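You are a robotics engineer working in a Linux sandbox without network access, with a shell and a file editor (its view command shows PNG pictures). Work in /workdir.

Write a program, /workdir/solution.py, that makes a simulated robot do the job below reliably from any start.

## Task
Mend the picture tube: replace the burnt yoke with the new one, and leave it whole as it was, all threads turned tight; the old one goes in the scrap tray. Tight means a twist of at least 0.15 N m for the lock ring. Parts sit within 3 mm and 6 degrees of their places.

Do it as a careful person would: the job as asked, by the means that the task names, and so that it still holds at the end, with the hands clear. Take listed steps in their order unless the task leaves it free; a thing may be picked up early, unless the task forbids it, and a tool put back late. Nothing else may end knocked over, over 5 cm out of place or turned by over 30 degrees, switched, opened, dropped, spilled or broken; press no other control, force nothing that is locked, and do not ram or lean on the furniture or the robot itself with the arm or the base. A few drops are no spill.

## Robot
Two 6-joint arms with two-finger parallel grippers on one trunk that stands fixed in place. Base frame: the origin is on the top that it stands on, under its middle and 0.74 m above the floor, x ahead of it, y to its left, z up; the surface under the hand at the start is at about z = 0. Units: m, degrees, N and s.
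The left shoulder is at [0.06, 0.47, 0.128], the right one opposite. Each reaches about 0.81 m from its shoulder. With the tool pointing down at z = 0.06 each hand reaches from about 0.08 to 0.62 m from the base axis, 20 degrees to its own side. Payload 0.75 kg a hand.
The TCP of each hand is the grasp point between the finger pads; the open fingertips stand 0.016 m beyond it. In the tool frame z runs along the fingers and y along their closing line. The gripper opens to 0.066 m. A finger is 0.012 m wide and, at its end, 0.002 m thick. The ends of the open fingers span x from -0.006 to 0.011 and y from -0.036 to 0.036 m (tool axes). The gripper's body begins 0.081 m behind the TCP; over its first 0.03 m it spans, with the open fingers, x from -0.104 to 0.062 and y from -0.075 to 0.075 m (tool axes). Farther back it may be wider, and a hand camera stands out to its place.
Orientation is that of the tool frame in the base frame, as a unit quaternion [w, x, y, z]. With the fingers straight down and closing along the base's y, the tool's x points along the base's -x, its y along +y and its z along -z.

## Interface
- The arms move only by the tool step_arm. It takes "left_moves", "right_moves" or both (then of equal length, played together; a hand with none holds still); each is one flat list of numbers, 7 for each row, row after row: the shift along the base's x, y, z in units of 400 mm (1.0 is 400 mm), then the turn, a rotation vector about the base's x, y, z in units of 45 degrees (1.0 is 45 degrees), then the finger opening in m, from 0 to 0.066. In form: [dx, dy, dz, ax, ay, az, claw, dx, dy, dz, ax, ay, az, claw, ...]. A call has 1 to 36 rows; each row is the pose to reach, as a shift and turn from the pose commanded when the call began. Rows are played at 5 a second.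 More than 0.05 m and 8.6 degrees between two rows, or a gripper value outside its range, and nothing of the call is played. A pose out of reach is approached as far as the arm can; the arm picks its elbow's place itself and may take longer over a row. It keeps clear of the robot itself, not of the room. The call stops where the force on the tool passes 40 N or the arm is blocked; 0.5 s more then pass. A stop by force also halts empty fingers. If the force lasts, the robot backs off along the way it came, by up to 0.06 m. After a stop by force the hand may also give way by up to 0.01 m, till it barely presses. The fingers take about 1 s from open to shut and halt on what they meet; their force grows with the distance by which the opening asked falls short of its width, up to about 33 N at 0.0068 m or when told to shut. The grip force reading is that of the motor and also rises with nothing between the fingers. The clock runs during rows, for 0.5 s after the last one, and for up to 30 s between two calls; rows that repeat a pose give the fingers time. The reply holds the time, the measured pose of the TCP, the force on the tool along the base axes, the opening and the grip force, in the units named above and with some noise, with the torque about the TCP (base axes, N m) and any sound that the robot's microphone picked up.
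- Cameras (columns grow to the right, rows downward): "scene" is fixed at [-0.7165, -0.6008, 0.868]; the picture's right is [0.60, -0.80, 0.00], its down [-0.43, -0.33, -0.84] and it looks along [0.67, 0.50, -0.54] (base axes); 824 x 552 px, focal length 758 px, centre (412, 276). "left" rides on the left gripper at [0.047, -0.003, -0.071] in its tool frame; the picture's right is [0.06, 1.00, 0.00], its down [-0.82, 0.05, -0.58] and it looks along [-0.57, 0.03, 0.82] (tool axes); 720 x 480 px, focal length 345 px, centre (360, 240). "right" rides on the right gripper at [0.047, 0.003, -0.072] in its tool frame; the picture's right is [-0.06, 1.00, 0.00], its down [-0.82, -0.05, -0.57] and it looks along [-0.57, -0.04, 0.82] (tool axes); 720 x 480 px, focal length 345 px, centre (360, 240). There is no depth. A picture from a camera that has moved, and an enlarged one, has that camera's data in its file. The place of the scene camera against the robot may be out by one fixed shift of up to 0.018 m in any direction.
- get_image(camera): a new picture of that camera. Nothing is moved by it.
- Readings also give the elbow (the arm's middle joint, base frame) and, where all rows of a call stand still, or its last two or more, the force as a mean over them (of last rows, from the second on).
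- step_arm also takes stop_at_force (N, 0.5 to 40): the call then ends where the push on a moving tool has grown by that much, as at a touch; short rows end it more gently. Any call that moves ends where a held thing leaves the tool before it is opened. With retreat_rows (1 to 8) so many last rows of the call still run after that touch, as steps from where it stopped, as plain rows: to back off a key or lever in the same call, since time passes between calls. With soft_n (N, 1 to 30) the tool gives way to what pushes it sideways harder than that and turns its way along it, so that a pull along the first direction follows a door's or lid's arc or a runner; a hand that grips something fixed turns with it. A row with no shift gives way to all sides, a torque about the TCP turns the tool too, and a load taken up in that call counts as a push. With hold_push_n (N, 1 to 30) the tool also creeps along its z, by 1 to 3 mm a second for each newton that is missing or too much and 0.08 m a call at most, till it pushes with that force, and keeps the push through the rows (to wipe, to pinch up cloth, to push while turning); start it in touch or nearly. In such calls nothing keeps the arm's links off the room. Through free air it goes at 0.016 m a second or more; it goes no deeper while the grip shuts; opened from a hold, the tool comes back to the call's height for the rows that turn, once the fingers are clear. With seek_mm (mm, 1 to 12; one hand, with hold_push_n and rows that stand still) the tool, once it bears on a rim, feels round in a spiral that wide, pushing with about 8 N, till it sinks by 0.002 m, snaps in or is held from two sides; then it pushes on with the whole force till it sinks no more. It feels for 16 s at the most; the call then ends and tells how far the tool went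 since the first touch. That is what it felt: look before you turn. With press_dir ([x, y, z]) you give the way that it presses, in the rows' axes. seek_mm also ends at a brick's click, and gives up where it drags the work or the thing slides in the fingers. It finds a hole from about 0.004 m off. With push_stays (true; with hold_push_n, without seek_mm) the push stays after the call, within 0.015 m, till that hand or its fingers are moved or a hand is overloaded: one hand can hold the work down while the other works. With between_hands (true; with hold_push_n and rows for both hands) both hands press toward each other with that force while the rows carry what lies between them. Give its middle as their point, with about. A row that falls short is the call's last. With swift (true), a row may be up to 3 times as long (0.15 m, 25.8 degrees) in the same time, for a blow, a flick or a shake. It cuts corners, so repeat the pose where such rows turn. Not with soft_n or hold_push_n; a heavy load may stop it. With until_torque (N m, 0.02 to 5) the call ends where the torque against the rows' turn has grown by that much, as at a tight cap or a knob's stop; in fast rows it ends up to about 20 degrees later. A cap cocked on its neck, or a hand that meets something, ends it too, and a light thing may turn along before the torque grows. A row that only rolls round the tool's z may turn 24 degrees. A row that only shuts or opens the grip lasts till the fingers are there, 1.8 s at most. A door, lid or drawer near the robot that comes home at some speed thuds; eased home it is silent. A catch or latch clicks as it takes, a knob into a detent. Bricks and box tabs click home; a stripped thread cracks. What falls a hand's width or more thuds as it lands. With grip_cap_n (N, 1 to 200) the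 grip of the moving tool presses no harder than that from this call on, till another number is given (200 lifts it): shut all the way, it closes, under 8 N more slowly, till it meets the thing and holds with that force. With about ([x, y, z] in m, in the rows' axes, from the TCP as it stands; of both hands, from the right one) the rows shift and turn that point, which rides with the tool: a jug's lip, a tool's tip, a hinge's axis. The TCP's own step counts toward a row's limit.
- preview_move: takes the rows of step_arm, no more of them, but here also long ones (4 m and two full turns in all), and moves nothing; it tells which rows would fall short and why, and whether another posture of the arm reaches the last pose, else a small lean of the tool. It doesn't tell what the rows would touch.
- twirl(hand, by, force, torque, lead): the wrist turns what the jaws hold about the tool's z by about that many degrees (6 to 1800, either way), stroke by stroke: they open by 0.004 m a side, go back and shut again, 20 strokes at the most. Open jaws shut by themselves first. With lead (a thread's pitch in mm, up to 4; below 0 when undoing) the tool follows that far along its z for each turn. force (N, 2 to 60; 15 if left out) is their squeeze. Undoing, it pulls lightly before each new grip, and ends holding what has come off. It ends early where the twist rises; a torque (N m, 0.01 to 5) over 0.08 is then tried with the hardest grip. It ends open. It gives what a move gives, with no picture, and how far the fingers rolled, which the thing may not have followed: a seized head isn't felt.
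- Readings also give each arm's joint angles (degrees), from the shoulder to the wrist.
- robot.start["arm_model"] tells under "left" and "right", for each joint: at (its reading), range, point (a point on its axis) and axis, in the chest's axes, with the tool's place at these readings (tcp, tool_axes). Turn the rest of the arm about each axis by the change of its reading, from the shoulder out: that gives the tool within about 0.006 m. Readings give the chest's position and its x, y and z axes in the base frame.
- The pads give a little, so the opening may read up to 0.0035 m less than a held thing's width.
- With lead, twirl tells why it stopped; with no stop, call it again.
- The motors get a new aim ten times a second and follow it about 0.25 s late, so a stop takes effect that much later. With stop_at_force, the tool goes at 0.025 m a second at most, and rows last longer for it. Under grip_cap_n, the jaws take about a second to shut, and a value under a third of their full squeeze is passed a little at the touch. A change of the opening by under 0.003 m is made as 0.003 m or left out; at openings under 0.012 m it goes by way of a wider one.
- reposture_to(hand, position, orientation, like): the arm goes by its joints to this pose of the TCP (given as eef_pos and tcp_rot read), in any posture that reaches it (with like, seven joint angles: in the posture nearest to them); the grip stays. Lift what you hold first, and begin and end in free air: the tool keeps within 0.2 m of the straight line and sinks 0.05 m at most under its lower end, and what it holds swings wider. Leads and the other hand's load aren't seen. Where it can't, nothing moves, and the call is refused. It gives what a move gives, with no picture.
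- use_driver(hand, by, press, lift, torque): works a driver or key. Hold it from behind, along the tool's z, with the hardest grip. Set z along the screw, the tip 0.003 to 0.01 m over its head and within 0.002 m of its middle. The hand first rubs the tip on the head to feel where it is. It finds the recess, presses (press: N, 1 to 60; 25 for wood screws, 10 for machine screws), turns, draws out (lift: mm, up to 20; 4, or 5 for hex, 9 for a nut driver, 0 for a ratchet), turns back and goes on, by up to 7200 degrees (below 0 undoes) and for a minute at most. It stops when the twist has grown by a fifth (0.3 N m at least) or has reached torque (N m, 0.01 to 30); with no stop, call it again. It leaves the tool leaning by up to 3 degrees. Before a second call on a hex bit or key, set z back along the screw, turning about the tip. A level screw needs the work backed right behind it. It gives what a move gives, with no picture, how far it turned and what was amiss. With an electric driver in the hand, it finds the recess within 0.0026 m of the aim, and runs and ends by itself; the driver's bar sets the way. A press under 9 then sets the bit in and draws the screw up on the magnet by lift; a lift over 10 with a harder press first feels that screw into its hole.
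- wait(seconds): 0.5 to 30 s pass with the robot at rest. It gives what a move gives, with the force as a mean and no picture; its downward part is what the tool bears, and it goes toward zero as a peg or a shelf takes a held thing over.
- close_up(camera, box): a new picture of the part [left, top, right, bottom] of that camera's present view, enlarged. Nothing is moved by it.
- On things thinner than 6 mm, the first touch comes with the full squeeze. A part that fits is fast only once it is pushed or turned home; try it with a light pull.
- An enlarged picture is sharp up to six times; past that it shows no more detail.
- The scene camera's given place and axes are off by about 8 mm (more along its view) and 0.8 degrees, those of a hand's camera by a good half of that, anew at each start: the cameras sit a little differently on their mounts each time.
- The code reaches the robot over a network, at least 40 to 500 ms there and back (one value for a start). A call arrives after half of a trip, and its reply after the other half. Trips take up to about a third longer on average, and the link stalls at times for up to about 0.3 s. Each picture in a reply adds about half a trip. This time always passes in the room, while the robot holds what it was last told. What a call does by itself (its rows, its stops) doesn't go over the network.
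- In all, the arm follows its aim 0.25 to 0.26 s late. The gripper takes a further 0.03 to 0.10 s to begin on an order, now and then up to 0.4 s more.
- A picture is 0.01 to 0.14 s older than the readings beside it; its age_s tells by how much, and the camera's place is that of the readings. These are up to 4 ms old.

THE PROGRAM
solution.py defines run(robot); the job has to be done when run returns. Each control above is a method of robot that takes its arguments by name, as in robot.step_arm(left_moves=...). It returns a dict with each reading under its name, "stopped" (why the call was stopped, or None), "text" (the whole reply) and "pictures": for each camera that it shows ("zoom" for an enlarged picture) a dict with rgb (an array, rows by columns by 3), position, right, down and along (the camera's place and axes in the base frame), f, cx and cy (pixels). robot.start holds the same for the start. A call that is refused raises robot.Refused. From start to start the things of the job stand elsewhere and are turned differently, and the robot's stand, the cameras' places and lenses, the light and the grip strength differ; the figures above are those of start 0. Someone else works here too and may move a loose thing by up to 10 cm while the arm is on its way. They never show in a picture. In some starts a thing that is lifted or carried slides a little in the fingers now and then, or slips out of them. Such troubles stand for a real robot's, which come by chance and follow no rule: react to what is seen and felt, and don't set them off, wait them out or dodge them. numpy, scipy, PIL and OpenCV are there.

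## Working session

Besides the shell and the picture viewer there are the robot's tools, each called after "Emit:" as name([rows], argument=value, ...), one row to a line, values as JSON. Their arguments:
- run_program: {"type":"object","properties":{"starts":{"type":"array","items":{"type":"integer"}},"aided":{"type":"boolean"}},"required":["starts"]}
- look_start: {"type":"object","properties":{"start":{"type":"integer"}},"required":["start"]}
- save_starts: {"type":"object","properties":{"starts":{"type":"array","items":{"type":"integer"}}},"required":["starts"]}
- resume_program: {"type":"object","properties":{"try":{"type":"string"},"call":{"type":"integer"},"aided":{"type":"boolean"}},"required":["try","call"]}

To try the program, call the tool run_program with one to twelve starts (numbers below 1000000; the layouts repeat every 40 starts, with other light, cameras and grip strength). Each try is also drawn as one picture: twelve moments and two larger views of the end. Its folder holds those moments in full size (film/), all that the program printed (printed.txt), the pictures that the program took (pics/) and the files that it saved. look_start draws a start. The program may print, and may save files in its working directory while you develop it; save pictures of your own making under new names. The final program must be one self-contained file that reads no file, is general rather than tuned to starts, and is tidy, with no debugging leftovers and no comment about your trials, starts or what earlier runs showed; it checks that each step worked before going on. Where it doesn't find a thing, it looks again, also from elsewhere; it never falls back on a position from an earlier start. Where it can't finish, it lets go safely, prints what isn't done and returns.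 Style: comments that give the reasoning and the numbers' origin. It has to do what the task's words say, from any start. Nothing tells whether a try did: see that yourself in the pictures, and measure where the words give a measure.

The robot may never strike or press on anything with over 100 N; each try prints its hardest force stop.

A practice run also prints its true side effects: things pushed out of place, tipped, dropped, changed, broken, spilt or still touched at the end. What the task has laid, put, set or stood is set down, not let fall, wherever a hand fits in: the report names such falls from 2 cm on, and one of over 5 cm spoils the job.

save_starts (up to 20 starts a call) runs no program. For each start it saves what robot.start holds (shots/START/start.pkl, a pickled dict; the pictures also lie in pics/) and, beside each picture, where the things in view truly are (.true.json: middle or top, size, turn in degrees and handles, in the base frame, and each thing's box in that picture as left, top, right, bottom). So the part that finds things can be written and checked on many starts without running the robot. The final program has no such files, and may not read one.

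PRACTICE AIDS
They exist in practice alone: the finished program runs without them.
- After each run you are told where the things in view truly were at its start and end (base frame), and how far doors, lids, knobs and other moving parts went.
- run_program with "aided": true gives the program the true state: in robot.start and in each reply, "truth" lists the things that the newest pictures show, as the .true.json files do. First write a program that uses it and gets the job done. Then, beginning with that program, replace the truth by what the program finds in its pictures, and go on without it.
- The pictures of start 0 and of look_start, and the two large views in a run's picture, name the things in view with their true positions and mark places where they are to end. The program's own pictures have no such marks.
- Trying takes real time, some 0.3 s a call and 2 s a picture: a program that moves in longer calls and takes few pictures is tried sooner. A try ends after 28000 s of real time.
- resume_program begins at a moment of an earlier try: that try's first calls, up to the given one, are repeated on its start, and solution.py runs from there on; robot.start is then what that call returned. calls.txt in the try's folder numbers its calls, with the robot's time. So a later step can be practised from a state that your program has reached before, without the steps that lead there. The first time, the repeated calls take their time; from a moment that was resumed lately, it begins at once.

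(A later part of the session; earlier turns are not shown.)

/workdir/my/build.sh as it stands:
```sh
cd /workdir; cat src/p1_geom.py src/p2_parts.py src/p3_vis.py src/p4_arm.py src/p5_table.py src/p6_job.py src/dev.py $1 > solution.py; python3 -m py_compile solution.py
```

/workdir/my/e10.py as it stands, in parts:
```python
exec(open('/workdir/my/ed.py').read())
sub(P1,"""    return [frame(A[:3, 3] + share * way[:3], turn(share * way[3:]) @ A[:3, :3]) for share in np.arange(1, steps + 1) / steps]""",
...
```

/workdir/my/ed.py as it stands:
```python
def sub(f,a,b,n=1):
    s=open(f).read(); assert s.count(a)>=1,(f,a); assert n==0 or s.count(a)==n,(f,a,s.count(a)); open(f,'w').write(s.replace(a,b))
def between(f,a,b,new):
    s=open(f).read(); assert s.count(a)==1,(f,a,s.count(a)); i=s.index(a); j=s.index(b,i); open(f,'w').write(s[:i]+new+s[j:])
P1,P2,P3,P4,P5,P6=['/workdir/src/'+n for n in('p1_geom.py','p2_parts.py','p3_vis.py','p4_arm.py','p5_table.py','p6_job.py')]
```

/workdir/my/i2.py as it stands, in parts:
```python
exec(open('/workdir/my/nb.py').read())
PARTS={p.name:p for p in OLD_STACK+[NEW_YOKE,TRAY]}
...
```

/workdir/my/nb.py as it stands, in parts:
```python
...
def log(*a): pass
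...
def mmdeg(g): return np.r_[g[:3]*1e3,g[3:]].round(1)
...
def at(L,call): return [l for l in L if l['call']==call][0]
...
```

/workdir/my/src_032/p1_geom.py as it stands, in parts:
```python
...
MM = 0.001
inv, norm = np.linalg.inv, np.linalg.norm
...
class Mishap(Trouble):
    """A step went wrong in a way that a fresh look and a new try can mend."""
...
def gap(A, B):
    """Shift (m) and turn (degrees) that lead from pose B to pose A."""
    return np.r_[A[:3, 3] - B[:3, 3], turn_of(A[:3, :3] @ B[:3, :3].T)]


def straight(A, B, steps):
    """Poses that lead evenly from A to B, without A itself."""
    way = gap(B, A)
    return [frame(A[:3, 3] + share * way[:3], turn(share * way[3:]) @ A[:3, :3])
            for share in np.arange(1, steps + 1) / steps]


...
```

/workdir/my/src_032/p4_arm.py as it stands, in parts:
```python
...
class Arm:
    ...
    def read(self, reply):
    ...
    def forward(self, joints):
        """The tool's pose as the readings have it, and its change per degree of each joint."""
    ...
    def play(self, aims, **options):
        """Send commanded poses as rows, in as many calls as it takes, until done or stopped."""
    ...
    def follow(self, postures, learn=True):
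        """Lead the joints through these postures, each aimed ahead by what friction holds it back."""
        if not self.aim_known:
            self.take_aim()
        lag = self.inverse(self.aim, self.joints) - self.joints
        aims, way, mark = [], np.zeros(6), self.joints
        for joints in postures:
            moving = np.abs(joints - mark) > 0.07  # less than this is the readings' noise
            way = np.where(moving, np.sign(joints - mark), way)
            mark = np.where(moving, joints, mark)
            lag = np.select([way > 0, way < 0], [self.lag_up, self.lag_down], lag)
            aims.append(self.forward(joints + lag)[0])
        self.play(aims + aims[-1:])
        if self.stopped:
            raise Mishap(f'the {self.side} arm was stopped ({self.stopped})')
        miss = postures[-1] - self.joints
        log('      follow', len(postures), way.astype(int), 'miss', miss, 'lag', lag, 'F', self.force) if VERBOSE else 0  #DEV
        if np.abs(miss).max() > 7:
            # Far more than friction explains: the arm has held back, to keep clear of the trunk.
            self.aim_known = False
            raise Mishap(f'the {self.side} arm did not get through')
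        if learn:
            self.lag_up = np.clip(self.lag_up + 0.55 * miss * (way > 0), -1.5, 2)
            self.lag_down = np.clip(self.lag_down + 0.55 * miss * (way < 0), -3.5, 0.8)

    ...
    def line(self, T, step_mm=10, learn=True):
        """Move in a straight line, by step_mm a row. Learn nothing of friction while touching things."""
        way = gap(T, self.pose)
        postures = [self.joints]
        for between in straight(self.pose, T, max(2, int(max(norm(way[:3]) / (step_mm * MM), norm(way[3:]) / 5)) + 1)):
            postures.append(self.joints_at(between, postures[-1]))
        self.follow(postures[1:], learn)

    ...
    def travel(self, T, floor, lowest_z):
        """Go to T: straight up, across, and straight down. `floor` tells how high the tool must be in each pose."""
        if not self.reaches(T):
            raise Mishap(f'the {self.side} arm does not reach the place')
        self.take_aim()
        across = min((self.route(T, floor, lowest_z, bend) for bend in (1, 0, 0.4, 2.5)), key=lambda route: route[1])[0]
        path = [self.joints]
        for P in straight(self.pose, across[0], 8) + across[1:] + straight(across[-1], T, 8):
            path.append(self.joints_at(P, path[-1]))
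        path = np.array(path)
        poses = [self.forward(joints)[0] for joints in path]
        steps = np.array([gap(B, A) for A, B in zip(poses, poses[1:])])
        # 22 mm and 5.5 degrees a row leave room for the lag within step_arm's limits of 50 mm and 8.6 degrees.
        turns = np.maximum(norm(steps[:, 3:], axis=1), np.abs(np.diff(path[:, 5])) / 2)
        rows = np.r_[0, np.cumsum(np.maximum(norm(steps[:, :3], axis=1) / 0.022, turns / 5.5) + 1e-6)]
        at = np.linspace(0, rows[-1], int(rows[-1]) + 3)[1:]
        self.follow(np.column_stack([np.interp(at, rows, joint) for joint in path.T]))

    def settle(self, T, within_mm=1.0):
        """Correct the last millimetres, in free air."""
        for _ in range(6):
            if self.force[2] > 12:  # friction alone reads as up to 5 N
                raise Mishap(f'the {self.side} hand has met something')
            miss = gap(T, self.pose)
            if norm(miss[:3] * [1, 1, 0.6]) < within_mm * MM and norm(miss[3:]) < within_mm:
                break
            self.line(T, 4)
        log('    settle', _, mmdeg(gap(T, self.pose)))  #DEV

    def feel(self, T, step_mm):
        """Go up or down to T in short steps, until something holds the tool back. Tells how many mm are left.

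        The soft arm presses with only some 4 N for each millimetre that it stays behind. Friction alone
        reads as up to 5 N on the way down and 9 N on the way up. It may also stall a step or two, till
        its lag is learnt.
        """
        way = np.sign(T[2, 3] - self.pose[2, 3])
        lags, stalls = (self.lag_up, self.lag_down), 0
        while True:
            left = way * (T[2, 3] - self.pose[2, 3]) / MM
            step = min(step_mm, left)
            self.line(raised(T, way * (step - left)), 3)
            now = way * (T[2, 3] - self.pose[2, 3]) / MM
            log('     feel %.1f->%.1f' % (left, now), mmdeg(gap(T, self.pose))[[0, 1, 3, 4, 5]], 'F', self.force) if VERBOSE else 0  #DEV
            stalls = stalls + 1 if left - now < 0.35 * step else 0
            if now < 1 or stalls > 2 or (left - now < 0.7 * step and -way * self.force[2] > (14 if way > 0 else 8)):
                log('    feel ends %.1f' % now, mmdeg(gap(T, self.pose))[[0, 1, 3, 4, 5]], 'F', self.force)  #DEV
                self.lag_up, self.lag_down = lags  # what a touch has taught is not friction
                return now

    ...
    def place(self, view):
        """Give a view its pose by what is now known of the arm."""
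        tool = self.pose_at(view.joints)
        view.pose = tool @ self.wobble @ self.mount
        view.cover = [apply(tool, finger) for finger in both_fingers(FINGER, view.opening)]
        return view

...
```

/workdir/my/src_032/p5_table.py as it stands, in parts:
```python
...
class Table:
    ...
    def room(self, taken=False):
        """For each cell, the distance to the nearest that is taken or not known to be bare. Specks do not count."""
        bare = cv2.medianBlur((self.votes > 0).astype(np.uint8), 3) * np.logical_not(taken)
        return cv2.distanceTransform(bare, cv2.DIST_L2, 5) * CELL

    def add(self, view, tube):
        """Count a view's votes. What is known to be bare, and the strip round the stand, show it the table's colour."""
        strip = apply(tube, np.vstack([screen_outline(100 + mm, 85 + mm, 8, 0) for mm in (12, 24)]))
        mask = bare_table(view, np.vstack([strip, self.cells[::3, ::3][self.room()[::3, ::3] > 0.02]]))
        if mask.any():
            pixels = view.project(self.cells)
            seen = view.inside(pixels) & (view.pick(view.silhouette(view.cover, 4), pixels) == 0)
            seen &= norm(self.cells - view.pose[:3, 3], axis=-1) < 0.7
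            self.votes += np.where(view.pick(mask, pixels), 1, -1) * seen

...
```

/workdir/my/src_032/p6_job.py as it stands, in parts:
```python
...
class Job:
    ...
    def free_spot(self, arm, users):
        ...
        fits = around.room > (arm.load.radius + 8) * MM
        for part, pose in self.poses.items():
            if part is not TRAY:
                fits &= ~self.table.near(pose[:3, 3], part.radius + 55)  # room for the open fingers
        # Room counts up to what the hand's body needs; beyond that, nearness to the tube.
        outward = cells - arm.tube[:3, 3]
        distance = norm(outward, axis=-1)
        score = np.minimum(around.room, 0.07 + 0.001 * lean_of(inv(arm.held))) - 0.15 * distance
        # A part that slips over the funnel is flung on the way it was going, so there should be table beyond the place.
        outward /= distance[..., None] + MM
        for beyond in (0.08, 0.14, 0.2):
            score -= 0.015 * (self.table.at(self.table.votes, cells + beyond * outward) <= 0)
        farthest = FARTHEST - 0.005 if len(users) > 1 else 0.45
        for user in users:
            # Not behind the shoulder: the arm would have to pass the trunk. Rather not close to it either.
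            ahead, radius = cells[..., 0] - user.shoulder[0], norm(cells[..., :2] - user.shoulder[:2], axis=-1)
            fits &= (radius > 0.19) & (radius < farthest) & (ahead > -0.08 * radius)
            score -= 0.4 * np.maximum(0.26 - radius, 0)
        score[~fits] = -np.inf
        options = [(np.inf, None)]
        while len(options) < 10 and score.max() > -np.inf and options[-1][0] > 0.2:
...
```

```bash
cd /workdir; cat src/p3_vis.py
```

```text
# ---------------------------------------------------------------- seeing

# How much a colour is of a tone, from the logarithms of red, green and blue, so that the light's
# strength drops out. Each is scaled to grow by about 1 across a clear edge of that tone.
TONES = {
    'red': lambda r, g, b: (r - np.maximum(g, b)) / 0.4,
    'green': lambda r, g, b: (g - np.maximum(r, b)) / 0.2,
    'blue': lambda r, g, b: (b - np.maximum(r, g)) / 0.3,
    'yellow': lambda r, g, b: (np.minimum(r, g) - b + g / 2) / 0.5,
    'copper': lambda r, g, b: (r - g) / 0.3,
    'wood': lambda r, g, b: (r - b) / 0.15,
    'grey': lambda r, g, b: np.maximum(0.25 - np.abs(b - r - 0.25), -0.4) / 0.08,  # cooler than the table, but not blue
    'white': lambda r, g, b: np.minimum(np.minimum(r, g), b) / 0.25,
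    'bright': lambda r, g, b: (r + g + b) / 3 / 0.1,
    'light': lambda r, g, b: (r + g + b) / 3 / 0.3,
    'dim': lambda r, g, b: -(r + g + b) / 3 / 0.1,
    'dark': lambda r, g, b: -(r + g + b) / 3 / 0.4,
    'black': lambda r, g, b: -(r + g + b) / 3 / 0.6,
}


def contrast(inner, outer, tones):
    """From 0 to 1, how much more the inner colours than the outer ones are of (any one of) these tones."""
    inner, outer = (np.moveaxis(np.log(rgb + 10), -1, 0) for rgb in (inner, outer))
    return np.clip(np.max([TONES[tone](*inner) - TONES[tone](*outer) for tone in tones.split()], axis=0), 0, 1)


class View:
    """A picture, the pose of its camera, and the solids (fingers, a held part) that hide some of it."""

    def __init__(self, picture, pose=None, cover=()):
        self.rgb = cv2.GaussianBlur(picture['rgb'].astype(np.float32), (0, 0), 0.8)
        self.pose, self.cover = pose, list(cover)
        self.f = picture['f']
        self.centre = np.array([picture['cx'], picture['cy']]) - 0.5
        self.size = np.array(self.rgb.shape[1::-1])

    def behind(self, solids):
        """The same view with more in the way."""
        view = copy.copy(self)
        view.cover = self.cover + list(solids)
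        return view

    def project(self, points, pose=None):
        pose = self.pose if pose is None else pose
        q = (np.asarray(points) - pose[:3, 3]) @ pose[:3, :3]
        return self.f * q[..., :2] / np.maximum(q[..., 2:], 0.005) + self.centre

    def inside(self, pixels):
        return np.all((pixels > 4) & (pixels < self.size - 5), axis=-1)

    def pick(self, image, pixels):
        ij = np.clip(np.round(pixels), 0, self.size - 1).astype(int)
        return image[ij[..., 1], ij[..., 0]]

    def silhouette(self, solids, margin=0, mask=None):
        mask = np.zeros(self.size[::-1], np.uint8) if mask is None else mask
        for points in solids:
            hull = cv2.convexHull(np.round(np.clip(self.project(points), -5000, 5000)).astype(np.int32))
            cv2.fillConvexPoly(mask, hull, 1)
            if margin:
                cv2.polylines(mask, [hull], True, 1, 2 * margin + 1)
        return mask


def outline(view, model, T):
    """Points on the visible outlines of a model's solids: (solid's number, model points, normals in the picture)."""
    hidden = view.silhouette(view.cover, 2)
    solids = placed(model, T)
    for k in reversed(range(len(model))):
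        points, tone = model[k]
        if tone:
            pixels = view.project(solids[k][0])
            a = cv2.convexHull(pixels.astype(np.float32), returnPoints=False)[:, 0]
            b = np.roll(a, -1)
            side = pixels[b] - pixels[a]
            length = norm(side, axis=1) + 1e-9
            ends = np.cumsum(length)
            along = np.arange(1, ends[-1], np.clip(ends[-1] / 60, 2, 6))
            e = np.searchsorted(ends, along)
            share = 1 - (ends[e] - along) / length[e]
            P = points[a[e]] + (points[b[e]] - points[a[e]]) * share[:, None]
            N = np.column_stack([side[e, 1], -side[e, 0]]) / length[e, None]
            at = view.project(apply(T, P))
            # There is no edge where a solid lies in front of another of its own tone.
            alike = view.silhouette([p for p, t in solids[:k] if t == tone])
            seen = view.inside(at) & (view.pick(hidden, at) == 0) & (view.pick(alike, at + 1.5 * N) == 0)
            if seen.any():
                yield k, P[seen], N[seen]
        view.silhouette([solids[k][0]], 2, hidden)


def find_edges(view, pixels, normals, tone, reach):
    """Along each normal, the nearest clear edge that has the tone on its inner side: (offsets, clearness)."""
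    s = np.arange(-np.ceil(reach) - 3, np.ceil(reach) + 4)
    grid = (pixels[:, None] + normals[:, None] * s[:, None]).astype(np.float32)
    rgb = cv2.remap(view.rgb, grid[..., 0], grid[..., 1], cv2.INTER_LINEAR, borderMode=cv2.BORDER_REPLICATE)
    slope = norm(rgb[:, 2:] - rgb[:, :-2], axis=2) / 2
    mid = slope[:, 1:-1]
    clear = (mid >= slope[:, :-2]) * (mid >= slope[:, 2:]) * mid / (mid + 3)
    clear *= contrast(rgb[:, :-4], rgb[:, 4:], tone)
    best = np.argmax(clear * np.exp(-0.5 * (s[2:-2] / (1.2 * reach)) ** 2), axis=1)
    rows = np.arange(len(best))
    before, top, after = (slope[rows, best + k] for k in range(3))
    between = np.clip(0.5 * (before - after) / np.minimum(before - 2 * top + after, -1e-6), -0.5, 0.5)
    return s[2:-2][best] + between, clear[rows, best]


class Match:
    """A model fitted to a view's edges, starting at pose T, which is trusted to sd_mm and sd_deg.

    The search narrows through the given reaches (pixels). The result is the pose, and the outline
    points that found their edge.
    """

    def __init__(self, view, model, T, sd_mm, sd_deg, reaches=(10, 6, 4, 2.5), pivot=None):
        self.view, self.pose, self.share, self.hits = view, T, 0.0, np.zeros(len(model), int)
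        self.tried = np.zeros(len(model), int)
        prior = 1 / np.r_[np.broadcast_to(sd_mm, 3) * MM, np.broadcast_to(sd_deg, 3)] ** 2
        pivot = T[:3, 3] if pivot is None else pivot
        x = np.zeros(6)

        def moved(x):
            return frame(x[:3]) @ about(pivot, turn(x[3:])) @ T

        for reach in reaches:
            found = []
            for k, P, N in outline(view, model, moved(x)):
                at = view.project(apply(moved(x), P))
                offset, clear = find_edges(view, at, N, model[k][1], reach)
                found.append((np.full(len(P), k), P, N, at + N * offset[:, None], clear))
            if not found:
                return
            solid, self.points, self.normals, self.edges, clear = map(np.concatenate, zip(*found))
            for scale in (reach / 2, reach / 3, reach / 4):
                r = self.misses(moved(x))
                J = np.column_stack([(self.misses(moved(x + d)) - r) / 1e-5 for d in np.eye(6) * 1e-5])
                w = clear * (clear > 0.2) / (1 + (r / scale) ** 2) ** 2 / max(2.0, scale) ** 2
                x -= np.linalg.solve(J.T @ (J * w[:, None]) + np.diag(prior), J.T @ (w * r) + prior * x)
        self.pose = moved(x)
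        # An edge counts within 1.5 pixels, or within the 0.5 mm to which the models are true.
        distance = norm(apply(self.pose, self.points) - view.pose[:3, 3], axis=1)
        good = (np.abs(self.misses(self.pose)) < np.maximum(1.5, 0.5 * MM * view.f / distance)) & (clear > 0.3)
        self.points, self.normals, self.edges = self.points[good], self.normals[good], self.edges[good]
        self.share = good.mean()
        self.tried = np.bincount(solid, minlength=len(model))
        self.hits = np.bincount(solid[good], minlength=len(model))

    def misses(self, T, camera=None):
        return np.sum((self.view.project(apply(T, self.points), camera) - self.edges) * self.normals, axis=1)


def level(T):
    return upright(T[:3, 3], yaw_of(T))


def narrowing(view, T, mm):
    """Reaches for a Match that may begin this far off."""
    first = max(4, mm * MM * view.f / norm(T[:3, 3] - view.pose[:3, 3]))
    return np.geomspace(first, 2.5, int(np.log(first / 2.5) / 0.45) + 2)


def best_of(matches):
    return max(matches, key=lambda match: match.hits.sum() * match.share, default=None)


def shows_turn(match, part):
    marks = list(part.marks)
    return match.share > 0.6 and (not marks or match.hits[marks].sum() >= max(5, 0.55 * match.tried[marks].sum()))


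def convincing(match, part):
    """A part's marks must show, unless three other outlines do: a yoke's terminal block is often out of sight."""
    outlines = np.sum(match.hits > np.maximum(8, 0.7 * match.tried))
    return match.hits.sum() > 20 and (shows_turn(match, part) or (match.share > 0.7 and outlines >= 3))


def slid(view, model, T, mm):
    """T slid level, by up to so much, to where the model's outlines have the most contrast: (from 0 to 1, pose)."""
    steps = np.linspace(-mm, mm, 2 * int(mm / 2) + 1) * MM
    shifts = np.array([[x, y, 0] for x in steps for y in steps])
    across = max(2, 1.5 * MM * view.f / norm(T[:3, 3] - view.pose[:3, 3]))
    scores = [np.zeros((len(shifts), 1))]
    for k, P, N in outline(view, model, T):
        at, step = view.project(apply(T, P[::2]) + shifts[:, None]), across * N[::2]
        scores.append(contrast(view.pick(view.rgb, at - step), view.pick(view.rgb, at + step), model[k][1]))
    scores = np.hstack(scores).mean(axis=1)
    return scores.max(), frame(shifts[scores.argmax()]) @ T


def match_standing(view, part, T, mm=14):
    """Fit a part that stands upright within so many mm of pose T; if it is not turned as T says, try every turn."""
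    def fit(T):
        return Match(view, part.model, T, (4, 4, 2), (0.7, 0.7, 10), narrowing(view, T, 4))

    match = fit(slid(view, part.model, T, mm)[1])
    if not (shows_turn(match, part) and match.share > 0.8):
        # Steps of 15 degrees move a tab or terminal by no more than the search reaches.
        turns = [slid(view, part.model, T @ upright(yaw=yaw), mm)
                 for yaw in np.arange(0, part.symmetry, min(15, part.symmetry / 3))]
        matches = [fit(T) for _, T in sorted(turns, key=lambda turned: -turned[0])[:6]]
        match = best_of(m for m in matches if shows_turn(m, part)) or best_of([match] + matches)
    return match if convincing(match, part) else None


def likely_places(view, cues, z, around, radius):
    """Where a thing may stand with its foot at height z, by its colours alone: the best few, as (score, place)."""
    size = cues[0][2][0] * MM
    steps = np.arange(-radius, radius, max(3 * MM, size / 10))
    grid = np.stack(np.meshgrid(around[0] + steps, around[1] + steps, z), axis=-1)[:, :, 0]
    hidden = view.silhouette(view.cover, 2)
    score = 0
    for tone, inner, outer in cues:
        a, b = (view.project(grid[:, :, None] + disc(*circle, 12)) for circle in (inner, outer))
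        seen = view.inside(a) & view.inside(b) & (view.pick(hidden, a) == 0) & (view.pick(hidden, b) == 0)
        hits = contrast(view.pick(view.rgb, a), view.pick(view.rgb, b), tone) * seen
        score = score + hits.sum(axis=-1) / np.maximum(seen.sum(axis=-1), 9) / len(cues)
    score = cv2.GaussianBlur(score, (0, 0), 1)
    places = []
    while len(places) < 4 and score.max() > 0.15:
        places.append((score.max(), grid[np.unravel_index(score.argmax(), score.shape)]))
        score[norm(grid - places[-1][1], axis=-1) < 0.8 * size] = 0
    return places


def search(view, part, around, radius):
    """Matches of a part that stands upright within a radius of a place, the best first."""
    matches = [match_standing(view, part, frame(p))
               for score, p in likely_places(view, part.cues, 0.0, around, radius) if score > 0.4]
    return sorted(filter(None, matches), key=lambda match: -match.share)


def facing(view, part, T):
    """A part's body with its solids in the order in which they hide each other in this view."""
    eye = apply(inv(T), view.pose[:3, 3])[2]
    return sorted(part.body, key=lambda solid: -abs(solid[0][:, 2].mean() - eye))


def match_lying(view, part, T, mm=4, deg=8):
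    """Fit a part that lies anyhow within so many mm and degrees of pose T."""
    body = facing(view, part, T)
    T = slid(view, body, T, mm)[1]
    return Match(view, body, T, 4, deg, narrowing(view, T, 4), apply(T, part.middle))


def search_lying(views, part, place):
    """The pose of a part that lies anyhow near a place. One outline fits several poses, so it takes two views."""
    first, second = views
    places = [p for cues in (part.patch, part.cues)
              for _, p in likely_places(first, cues, place[2], place, 0.04)[:1]] or [place]
    places = places if norm(places[0] - places[-1]) > 0.012 else places[:1]
    tilts = range(0, 91 if part in REVERSIBLE else 181, 15)
    poses = [upright(p, yaw) @ resting(part, frame(R=turn([tilt, 0, 0])))
             for p in places for tilt in tilts for yaw in ANY_HEADING]
    ranked = sorted((slid(first, facing(first, part, T), T, 18) for T in poses), key=lambda found: -found[0])
    pairs = []
    for _, T in ranked[:16]:
        one = match_lying(first, part, T, 0)
        pairs.append((one, match_lying(second, part, one.pose, 4, 2)))
    one, two = max(pairs, key=lambda pair: sum(match.hits.sum() * match.share for match in pair))
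    log('    lying', part.name, '%.2f %.2f' % (one.share, two.share), one.hits, two.hits, 'tilt %.0f' % tilt_of(two.pose), (apply(two.pose, part.middle) * 1e3).round())  #DEV
    # A yoke's solids are much alike in tone, so fewer of their outlines show.
    least = 0.55 if part in (BURNT_YOKE, NEW_YOKE) else 0.7
    both_fit = min(one.share, two.share) > least and one.share + two.share > 2 * least + 0.15
    return two.pose if both_fit and one.hits.sum() + two.hits.sum() > 65 else None


def search_tube(view):
    """Match the whole tube with a camera that may still be 6 degrees out: first its stand, then its turn."""
    places = [p for score, p in likely_places(view, TUBE.cues, 0.0, view.pose[:3, 3], 0.6)[:2] if score > 0.4]
    stand = best_of(Match(view, STAND, upright(p, yaw), 25, (3, 3, 15), narrowing(view, frame(p), 45))
                    for p in places for yaw in range(0, 180, 30))
    if stand is None:
        return None
    match = best_of(Match(view, TUBE.model, stand.pose @ upright(yaw=yaw), 8, 3, narrowing(view, stand.pose, mm))
                    for yaw in range(0, 360, 90) for mm in (8, 20))
    return match if match.share > 0.7 and shows_turn(match, TUBE) else None


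def bare_table(view, samples):
    """Mask of the pixels that show bare table: smooth stretches of its colour that hold one of the sample points."""
    logs = np.log(cv2.GaussianBlur(view.rgb, (0, 0), 1.2) + 10)
    slope = norm(np.concatenate(np.gradient(logs, axis=(0, 1)), axis=2), axis=2)
    # Shadows fade by under 2 % a pixel; outlines, print and the table's edge are steeper.
    smooth = (slope < 0.035) & (view.silhouette(view.cover, 2) == 0) & (view.rgb.min(axis=2) > 50)
    pixels = view.project(samples)
    pixels = pixels[view.inside(pixels) & view.pick(smooth, pixels)]
    if len(pixels) < 5:
        return np.zeros_like(smooth)

    def stretches(mask):
        _, labels = cv2.connectedComponents(cv2.erode(mask.astype(np.uint8), np.ones((3, 3))), connectivity=4)
        counts = np.bincount(view.pick(labels, pixels), minlength=labels.max() + 1)
        return (counts >= 3)[labels] & (labels > 0)

    # The table is warmer in colour than the floor and the leaflet, but not where the picture is burnt out.
    warmth = logs[..., :2].mean(axis=2) - logs[..., 2]
    glare = np.clip((view.rgb.max(axis=2) - 235) / 15, 0, 1)
    plain = stretches(smooth) & (glare == 0)
    if plain.sum() > 500:
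        off = warmth - np.percentile(warmth[plain], 65)
        smooth &= (off < 0.08) & (off > -0.075 - 0.2 * glare)
    return cv2.dilate(stretches(smooth).astype(np.uint8), np.ones((5, 5))) > 0
```

```bash
cd /workdir; python3 - <<'EOF'
exec(open('/workdir/my/ed.py').read())
sub(P4,"""        aims, way, mark = [], np.zeros(6), self.joints
""","""        aims, way, mark = [self.aim], np.zeros(6), self.joints
""")
sub(P4,"""            aims.append(self.forward(joints + lag)[0])
        self.play(aims + aims[-1:])
""","""            aim = self.forward(joints + lag)[0]
            step = gap(aim, aims[-1])  # a row may be 50 mm and 8.6 degrees at most
            aims += straight(aims[-1], aim, int(max(norm(step[:3]) / 0.045, norm(step[3:]) / 8)) + 1)
        self.play(aims[1:] + aims[-1:])
""")
sub(P4,"""        # 22 mm and 5.5 degrees a row leave room for the lag within step_arm's limits of 50 mm and 8.6 degrees.
""","""        # 22 mm and 5.5 degrees a row are a pace at which the soft arm keeps close to its path.
""")
between(P4,"    def settle(","    def feel(",'''    def settle(self, T, within_mm=1.0):
        """Correct the last millimetres, in free air."""
        lags = self.lag_up, self.lag_down
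        for _ in range(6):
            if self.force[2] > 12:  # friction alone reads as up to 5 N
                raise Mishap(f'the {self.side} hand has met something')
            miss = gap(T, self.pose)
            if norm(miss[:3] * [1, 1, 0.6]) < within_mm * MM and norm(miss[3:]) < within_mm:
                break
            self.line(T, 4)
        log('    settle', _, mmdeg(gap(T, self.pose)))  #DEV
        if norm(gap(T, self.pose)[:3] * [1, 1, 0.6]) > (within_mm + 3) * MM:
            self.lag_up, self.lag_down, self.aim_known = *lags, False  # what holds it back is not friction
            raise Mishap(f'the {self.side} hand does not get to its place')

''')
sub(P5,'''    def add(self, view, tube):
''','''    def extent(self):
        """The cells that have table under them: those within the outline of all that is bare."""
        outline = cv2.convexHull(cv2.findNonZero((self.room() > 0.01).astype(np.uint8)))
        return cv2.fillConvexPoly(np.zeros(self.votes.shape, np.uint8), outline, 1) > 0

    def add(self, view, tube):
''')
sub(P6,'''        # A part that slips over the funnel is flung on the way it was going, so there should be table beyond the place.
        outward /= distance[..., None] + MM
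        for beyond in (0.08, 0.14, 0.2):
            score -= 0.015 * (self.table.at(self.table.votes, cells + beyond * outward) <= 0)
''','''        # A part that falls on the funnel is flung on the way it was going, so that should not be toward a near edge.
        beyond = [arm.tube[:3, 3] + way * outward / (distance[..., None] + MM) for way in (0.25, 0.35, 0.45, 0.55)]
        score += 0.12 * np.mean(self.table.at(self.table.extent(), np.array(beyond)), axis=0)
''')
EOF
cat my/nb.py | head -30; bash my/build.sh; time python3 my/i2.py runs/032_*
```

```text
import pickle,glob,os,sys,time
exec(open('/workdir/src/p1_geom.py').read()); exec(open('/workdir/src/p2_parts.py').read()); exec(open('/workdir/src/p3_vis.py').read()); exec(open('/workdir/src/p4_arm.py').read())
np.set_printoptions(precision=2,suppress=True,linewidth=220)
def load(run):
    L=pickle.load(open(run+'/L.pkl','rb')); F=[f for f in sorted(glob.glob(run+'/pics/*.png'),key=lambda f:int(os.path.basename(f).split('_')[0])) if f.endswith(('left.png','right.png')) and not os.path.basename(f).startswith('000')]
    assert len(F)>=len(L),(len(F),len(L))
    for l,f in zip(L,F[len(F)-len(L):]):
        l['file']=f
    return L
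def view_of(l):
    raw=cv2.imread(l['file'])[...,::-1]; v=View(dict(rgb=raw,f=l['f'],cx=360,cy=240),l['pose'],l['cover']); v.raw=raw; return v
def oldview(l):
    v=View(l['pic'],pose_of_camera(l['pic'])@l.get('shift',np.eye(4))); v.raw=l['pic']['rgb']
    if 'T' in l: v.cover=[apply(l['T'],f) for f in both_fingers(FINGER,l['w'])]
    return v
def truth(l,name):
    t=[t for t in l['truth'] or [] if t['name']==name]
    return upright([*t[0]['centre'][:2],t[0]['foot_top_z'][0]],t[0]['yaw']) if t else None
def draw(v,model,T,pad=12,W=600,H=450,focus=None):
    p=v.project(np.vstack([x[0] for x in placed(focus or model,T)])); lo=np.clip(p.min(0)-pad,0,v.size-2).astype(int); hi=np.clip(p.max(0)+pad,lo+2,v.size).astype(int)
    s=min(W/(hi[0]-lo[0]),H/(hi[1]-lo[1]),6)
    im=cv2.resize(np.ascontiguousarray(v.raw[lo[1]:hi[1],lo[0]:hi[0]]),None,fx=s,fy=s,interpolation=cv2.INTER_CUBIC)
    for k,P,N in outline(v,model,T):
        at=v.project(apply(T,P)); off,c=find_edges(v,at,N,model[k][1],2.5*(v.f/345)**.7)
        for (x,y),g in zip((at-lo+.5)*s-.5,(np.abs(off)<1.5*(v.f/345)**.7)&(c>.3)): cv2.circle(im,(int(x*8),int(y*8)),9,(0,255,255) if g else (255,0,255),-1,cv2.LINE_AA,3)
    c=np.zeros((H,W,3),np.uint8); im=im[:H,:W]; c[:im.shape[0],:im.shape[1]]=im; return c
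def tile(ims,out,cols=3):
    ims=list(ims)
    while len(ims)%cols: ims.append(np.zeros_like(ims[0]))
    cv2.imwrite(out,np.vstack([np.hstack(ims[i:i+cols]) for i in range(0,len(ims),cols)])[...,::-1])
032_start42 4.4s neck  c0.00 | lock  c0.08 | blue  c0.06 | green c0.00 | red r c0.08 | burnt c0.00 | new 1 0.00 | red 1 0.08 | gre 1 0.00 | blu 1 0.06 | loc 1 0.08 | nec 1 0.00 | bur 1 0.00 | tray 0.00
032_start52 3.7s neck  c0.00 | lock  c0.17 | blue  c0.03 | green c0.00 | red r c0.00 | burnt c0.00 | new 1 0.02 | red 1 0.00 | gre 1 0.00 | blu 1 0.03 | loc 1 0.17 | nec 1 0.00 | bur 1 0.00 | tray 0.00
032_start55 4.3s neck  c0.00 | lock  c0.00 | blue  c0.08 | green c0.00 | red r c0.00 | burnt c0.00 | new 1 0.00 | red 1 0.00 | gre 1 0.00 | blu 1 0.08 | loc 1 0.00 | nec 1 0.00
032_start56 6.6s neck  c0.05 | lock  c0.08 | blue  c0.03 | green c0.00 | red r c0.03 | burnt c0.00 | new 0 0.27 | red 1 0.03 | gre 1 0.00 | blu 1 0.03 | loc 1 0.08 | nec 1 0.05 | bur 1 0.00 | tray 0.00
032_start58 6.1s neck  c0.05 | lock  c0.00 | blue  c0.17 | green c0.05 | red r c0.00 | burnt c0.00 | new 1 0.00 | red 1 0.00 | gre 1 0.05 | blu 1 0.17 | loc 1 0.00 | nec 1 0.05 | bur 1 0.00 | tray 0.00
032_start62 5.3s neck  c0.00 | lock  c0.00 | blue  c0.00 | green c0.00 | red r c0.09 | burnt c0.00 | new 1 0.09 | red 1 0.09 | gre 1 0.00 | blu 1 0.00 | loc 1 0.00 | nec 1 0.00
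032_start66 6.2s neck  c0.11 | lock  c0.11 | blue  c0.00 | green c0.00 | red r c0.00 | burnt c0.10 | new 1 0.00 | red 1 0.00 | gre 1 0.00 | blu 1 0.00 | loc 1 0.11 | nec 1 0.11 | bur 1 0.10 | tray 0.00
032_start69 6.1s neck  c0.00 | lock  c0.05 | blue  c0.00 | green c0.14 | red r c0.08 | burnt c0.00 | new 1 0.00 | red 1 0.08 | gre 1 0.14 | blu 1 0.00 | loc 1 0.05 | nec 1 0.00 | bur 1 0.00 | tray 0.01
032_start71 6.2s neck  c0.00 | lock  c0.00 | blue  c0.10 | green c0.11 | red r c0.00 | burnt c0.00 | new 1 0.10 | red 1 0.00 | gre 1 0.11 | blu 1 0.10 | loc 1 0.01 | nec 1 0.01 | bur 1 0.00 | tray 0.00
032_start72 6.1s neck  c0.00 | lock  c0.17 | blue  c0.05 | green c0.11 | red r c0.00 | burnt c0.00 | new 1 0.00 | red 1 0.00 | gre 1 0.11 | blu 1 0.05 | loc 1 0.17 | nec 1 0.00 | bur 1 0.00 | tray 0.00
032_start75 6.5s neck  c0.00 | lock  c0.11 | blue  c0.00 | green c0.03 | red r c0.00 | burnt c0.00 | new 1 0.00 | red 1 0.00 | gre 1 0.03 | blu 1 0.00 | loc 1 0.11 | nec 1 0.00 | bur 1 0.00 | tray 0.00
032_start78 5.9s neck  c0.01 | lock  c0.00 | blue  c0.05 | green c0.14 | red r c0.00 | burnt c0.00 | new 1 0.00 | red 1 0.00 | gre 1 0.14 | blu 1 0.05 | loc 1 0.00 | nec 1 0.01 | bur 1 0.00 | tray 0.00
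real	1m9.650s
user	1m8.017s
sys	0m1.237s
```

View /workdir/my/a.png

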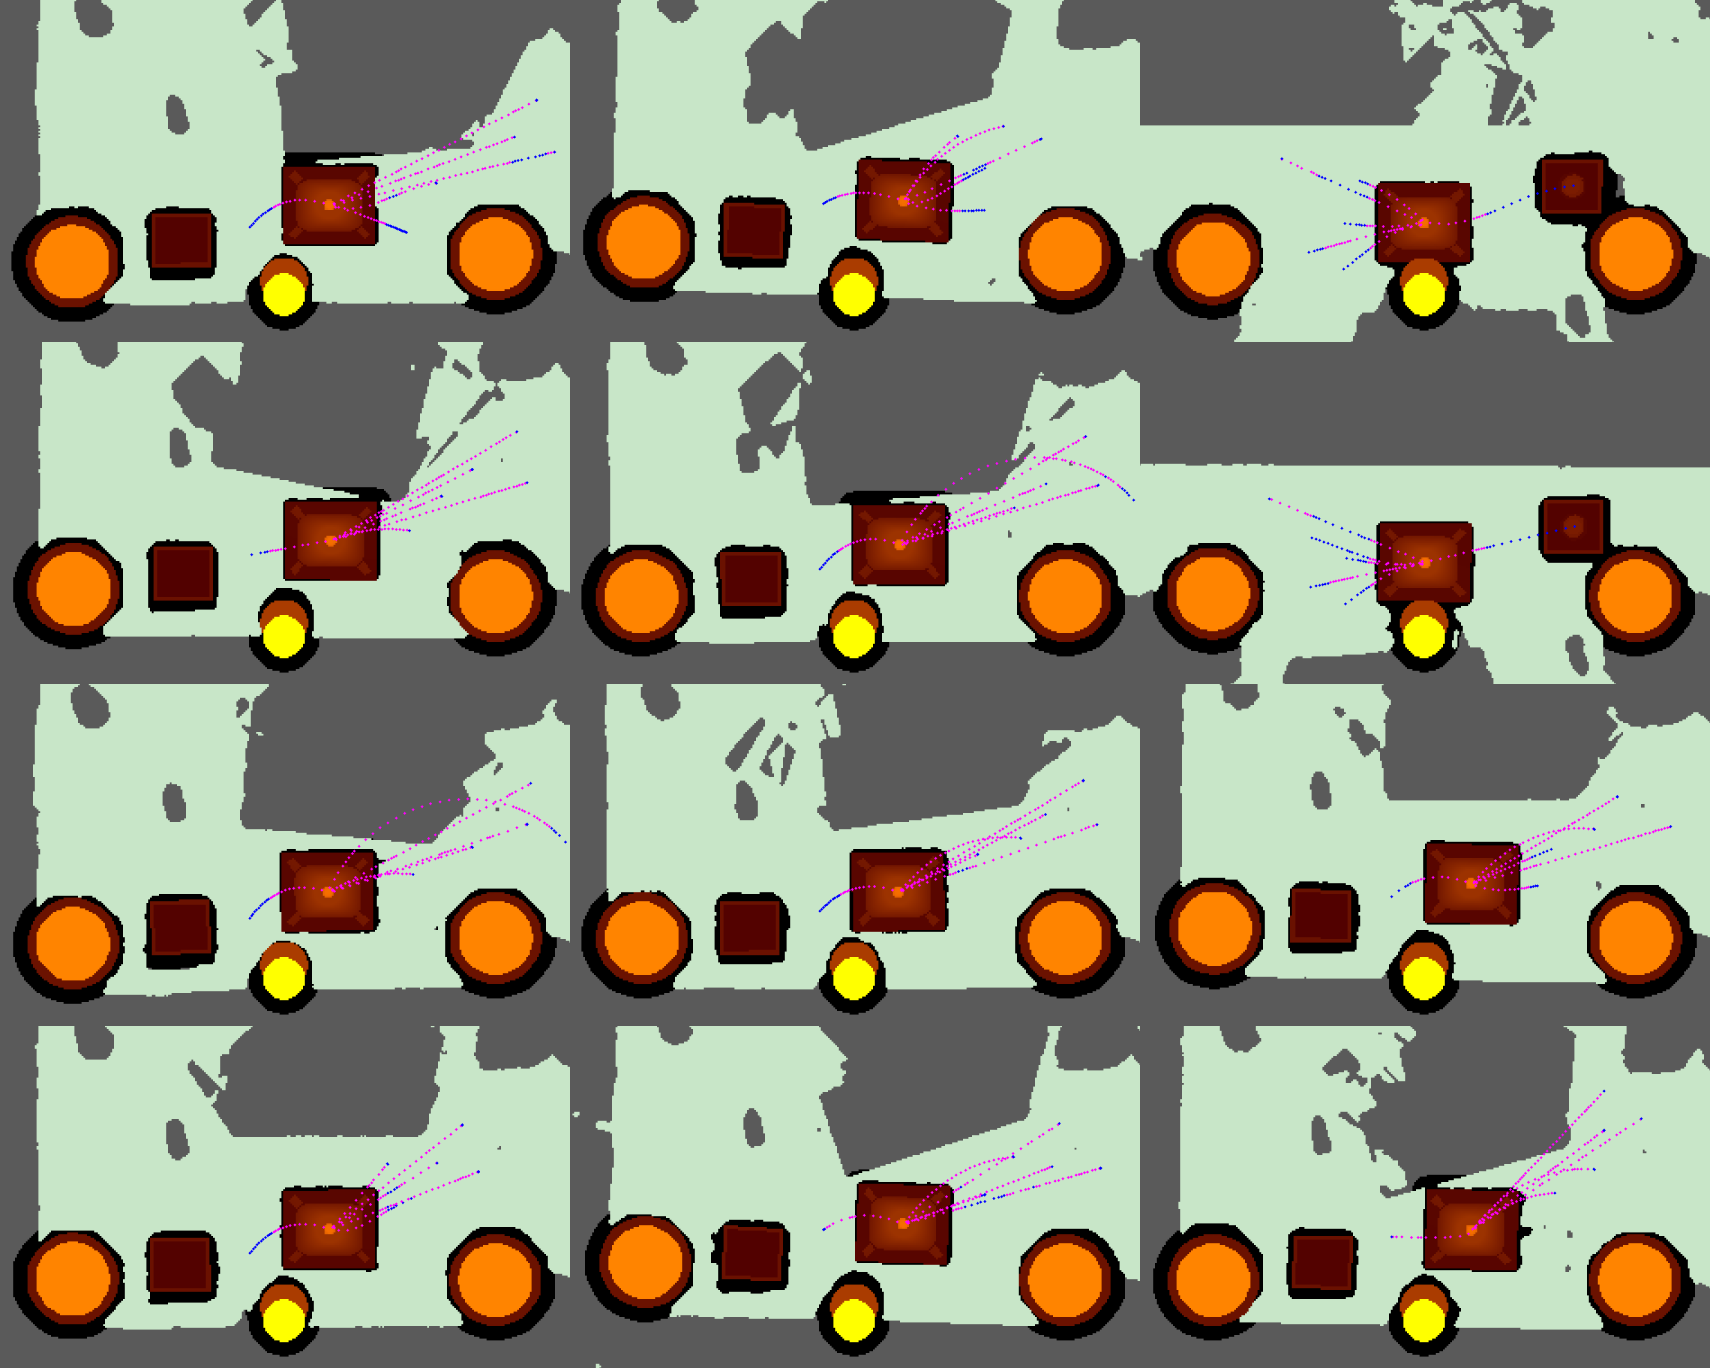

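```bash
cd /workdir; grep -n "p6_job\|p5_table" my/nb.py; sed 's#/workdir/src/#/workdir/my/src_032/#g' my/nb.py > /tmp/nb32.py; sed "s#/workdir/my/nb.py#/tmp/nb32.py#; s#my/a.png#my/b.png#" my/i2.py > /tmp/i2_32.py; python3 /tmp/i2_32.py runs/032_* | cut -c1-120
```

```text
67:exec(open('/workdir/src/p5_table.py').read()); exec(open('/workdir/src/p6_job.py').read())
032_start42 6.0s neck  c0.08 | lock  c0.06 | blue  c0.00 | green c0.12 | red r c0.03 | burnt c0.00 | new 1 0.00 | red 1 
032_start52 5.7s neck  c0.00 | lock  c0.17 | blue  c0.03 | green c0.00 | red r c0.00 | burnt c0.00 | new 1 0.02 | red 1 
032_start55 5.4s neck  c0.00 | lock  c0.00 | blue  c0.00 | green c0.00 | red r c0.08 | burnt c0.00 | new 1 0.00 | red 1 
032_start56 6.3s neck  c0.05 | lock  c0.08 | blue  c0.03 | green c0.00 | red r c0.05 | burnt c0.00 | new 0 0.27 | red 1 
032_start58 6.1s neck  c0.05 | lock  c0.00 | blue  c0.00 | green c0.17 | red r c0.05 | burnt c0.00 | new 1 0.00 | red 1 
032_start62 5.9s neck  c0.00 | lock  c0.00 | blue  c0.00 | green c0.00 | red r c0.05 | burnt c0.00 | new 1 0.09 | red 1 
032_start66 6.0s neck  c0.11 | lock  c0.11 | blue  c0.00 | green c0.00 | red r c0.00 | burnt c0.00 | new 1 0.00 | red 1 
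032_start69 6.0s neck  c0.00 | lock  c0.05 | blue  c0.00 | green c0.14 | red r c0.08 | burnt c0.00 | new 1 0.00 | red 1 
032_start71 5.7s neck  c0.00 | lock  c0.00 | blue  c0.11 | green c0.00 | red r c0.05 | burnt c0.00 | new 1 0.10 | red 1 
032_start72 6.3s neck  c0.00 | lock  c0.05 | blue  c0.17 | green c0.05 | red r c0.00 | burnt c0.00 | new 1 0.00 | red 1 
032_start75 6.3s neck  c0.00 | lock  c0.11 | blue  c0.00 | green c0.03 | red r c0.08 | burnt c0.00 | new 1 0.00 | red 1 
032_start78 6.0s neck  c0.01 | lock  c0.00 | blue  c0.05 | green c0.00 | red r c0.00 | burnt c0.03 | new 1 0.00 | red 1 
```

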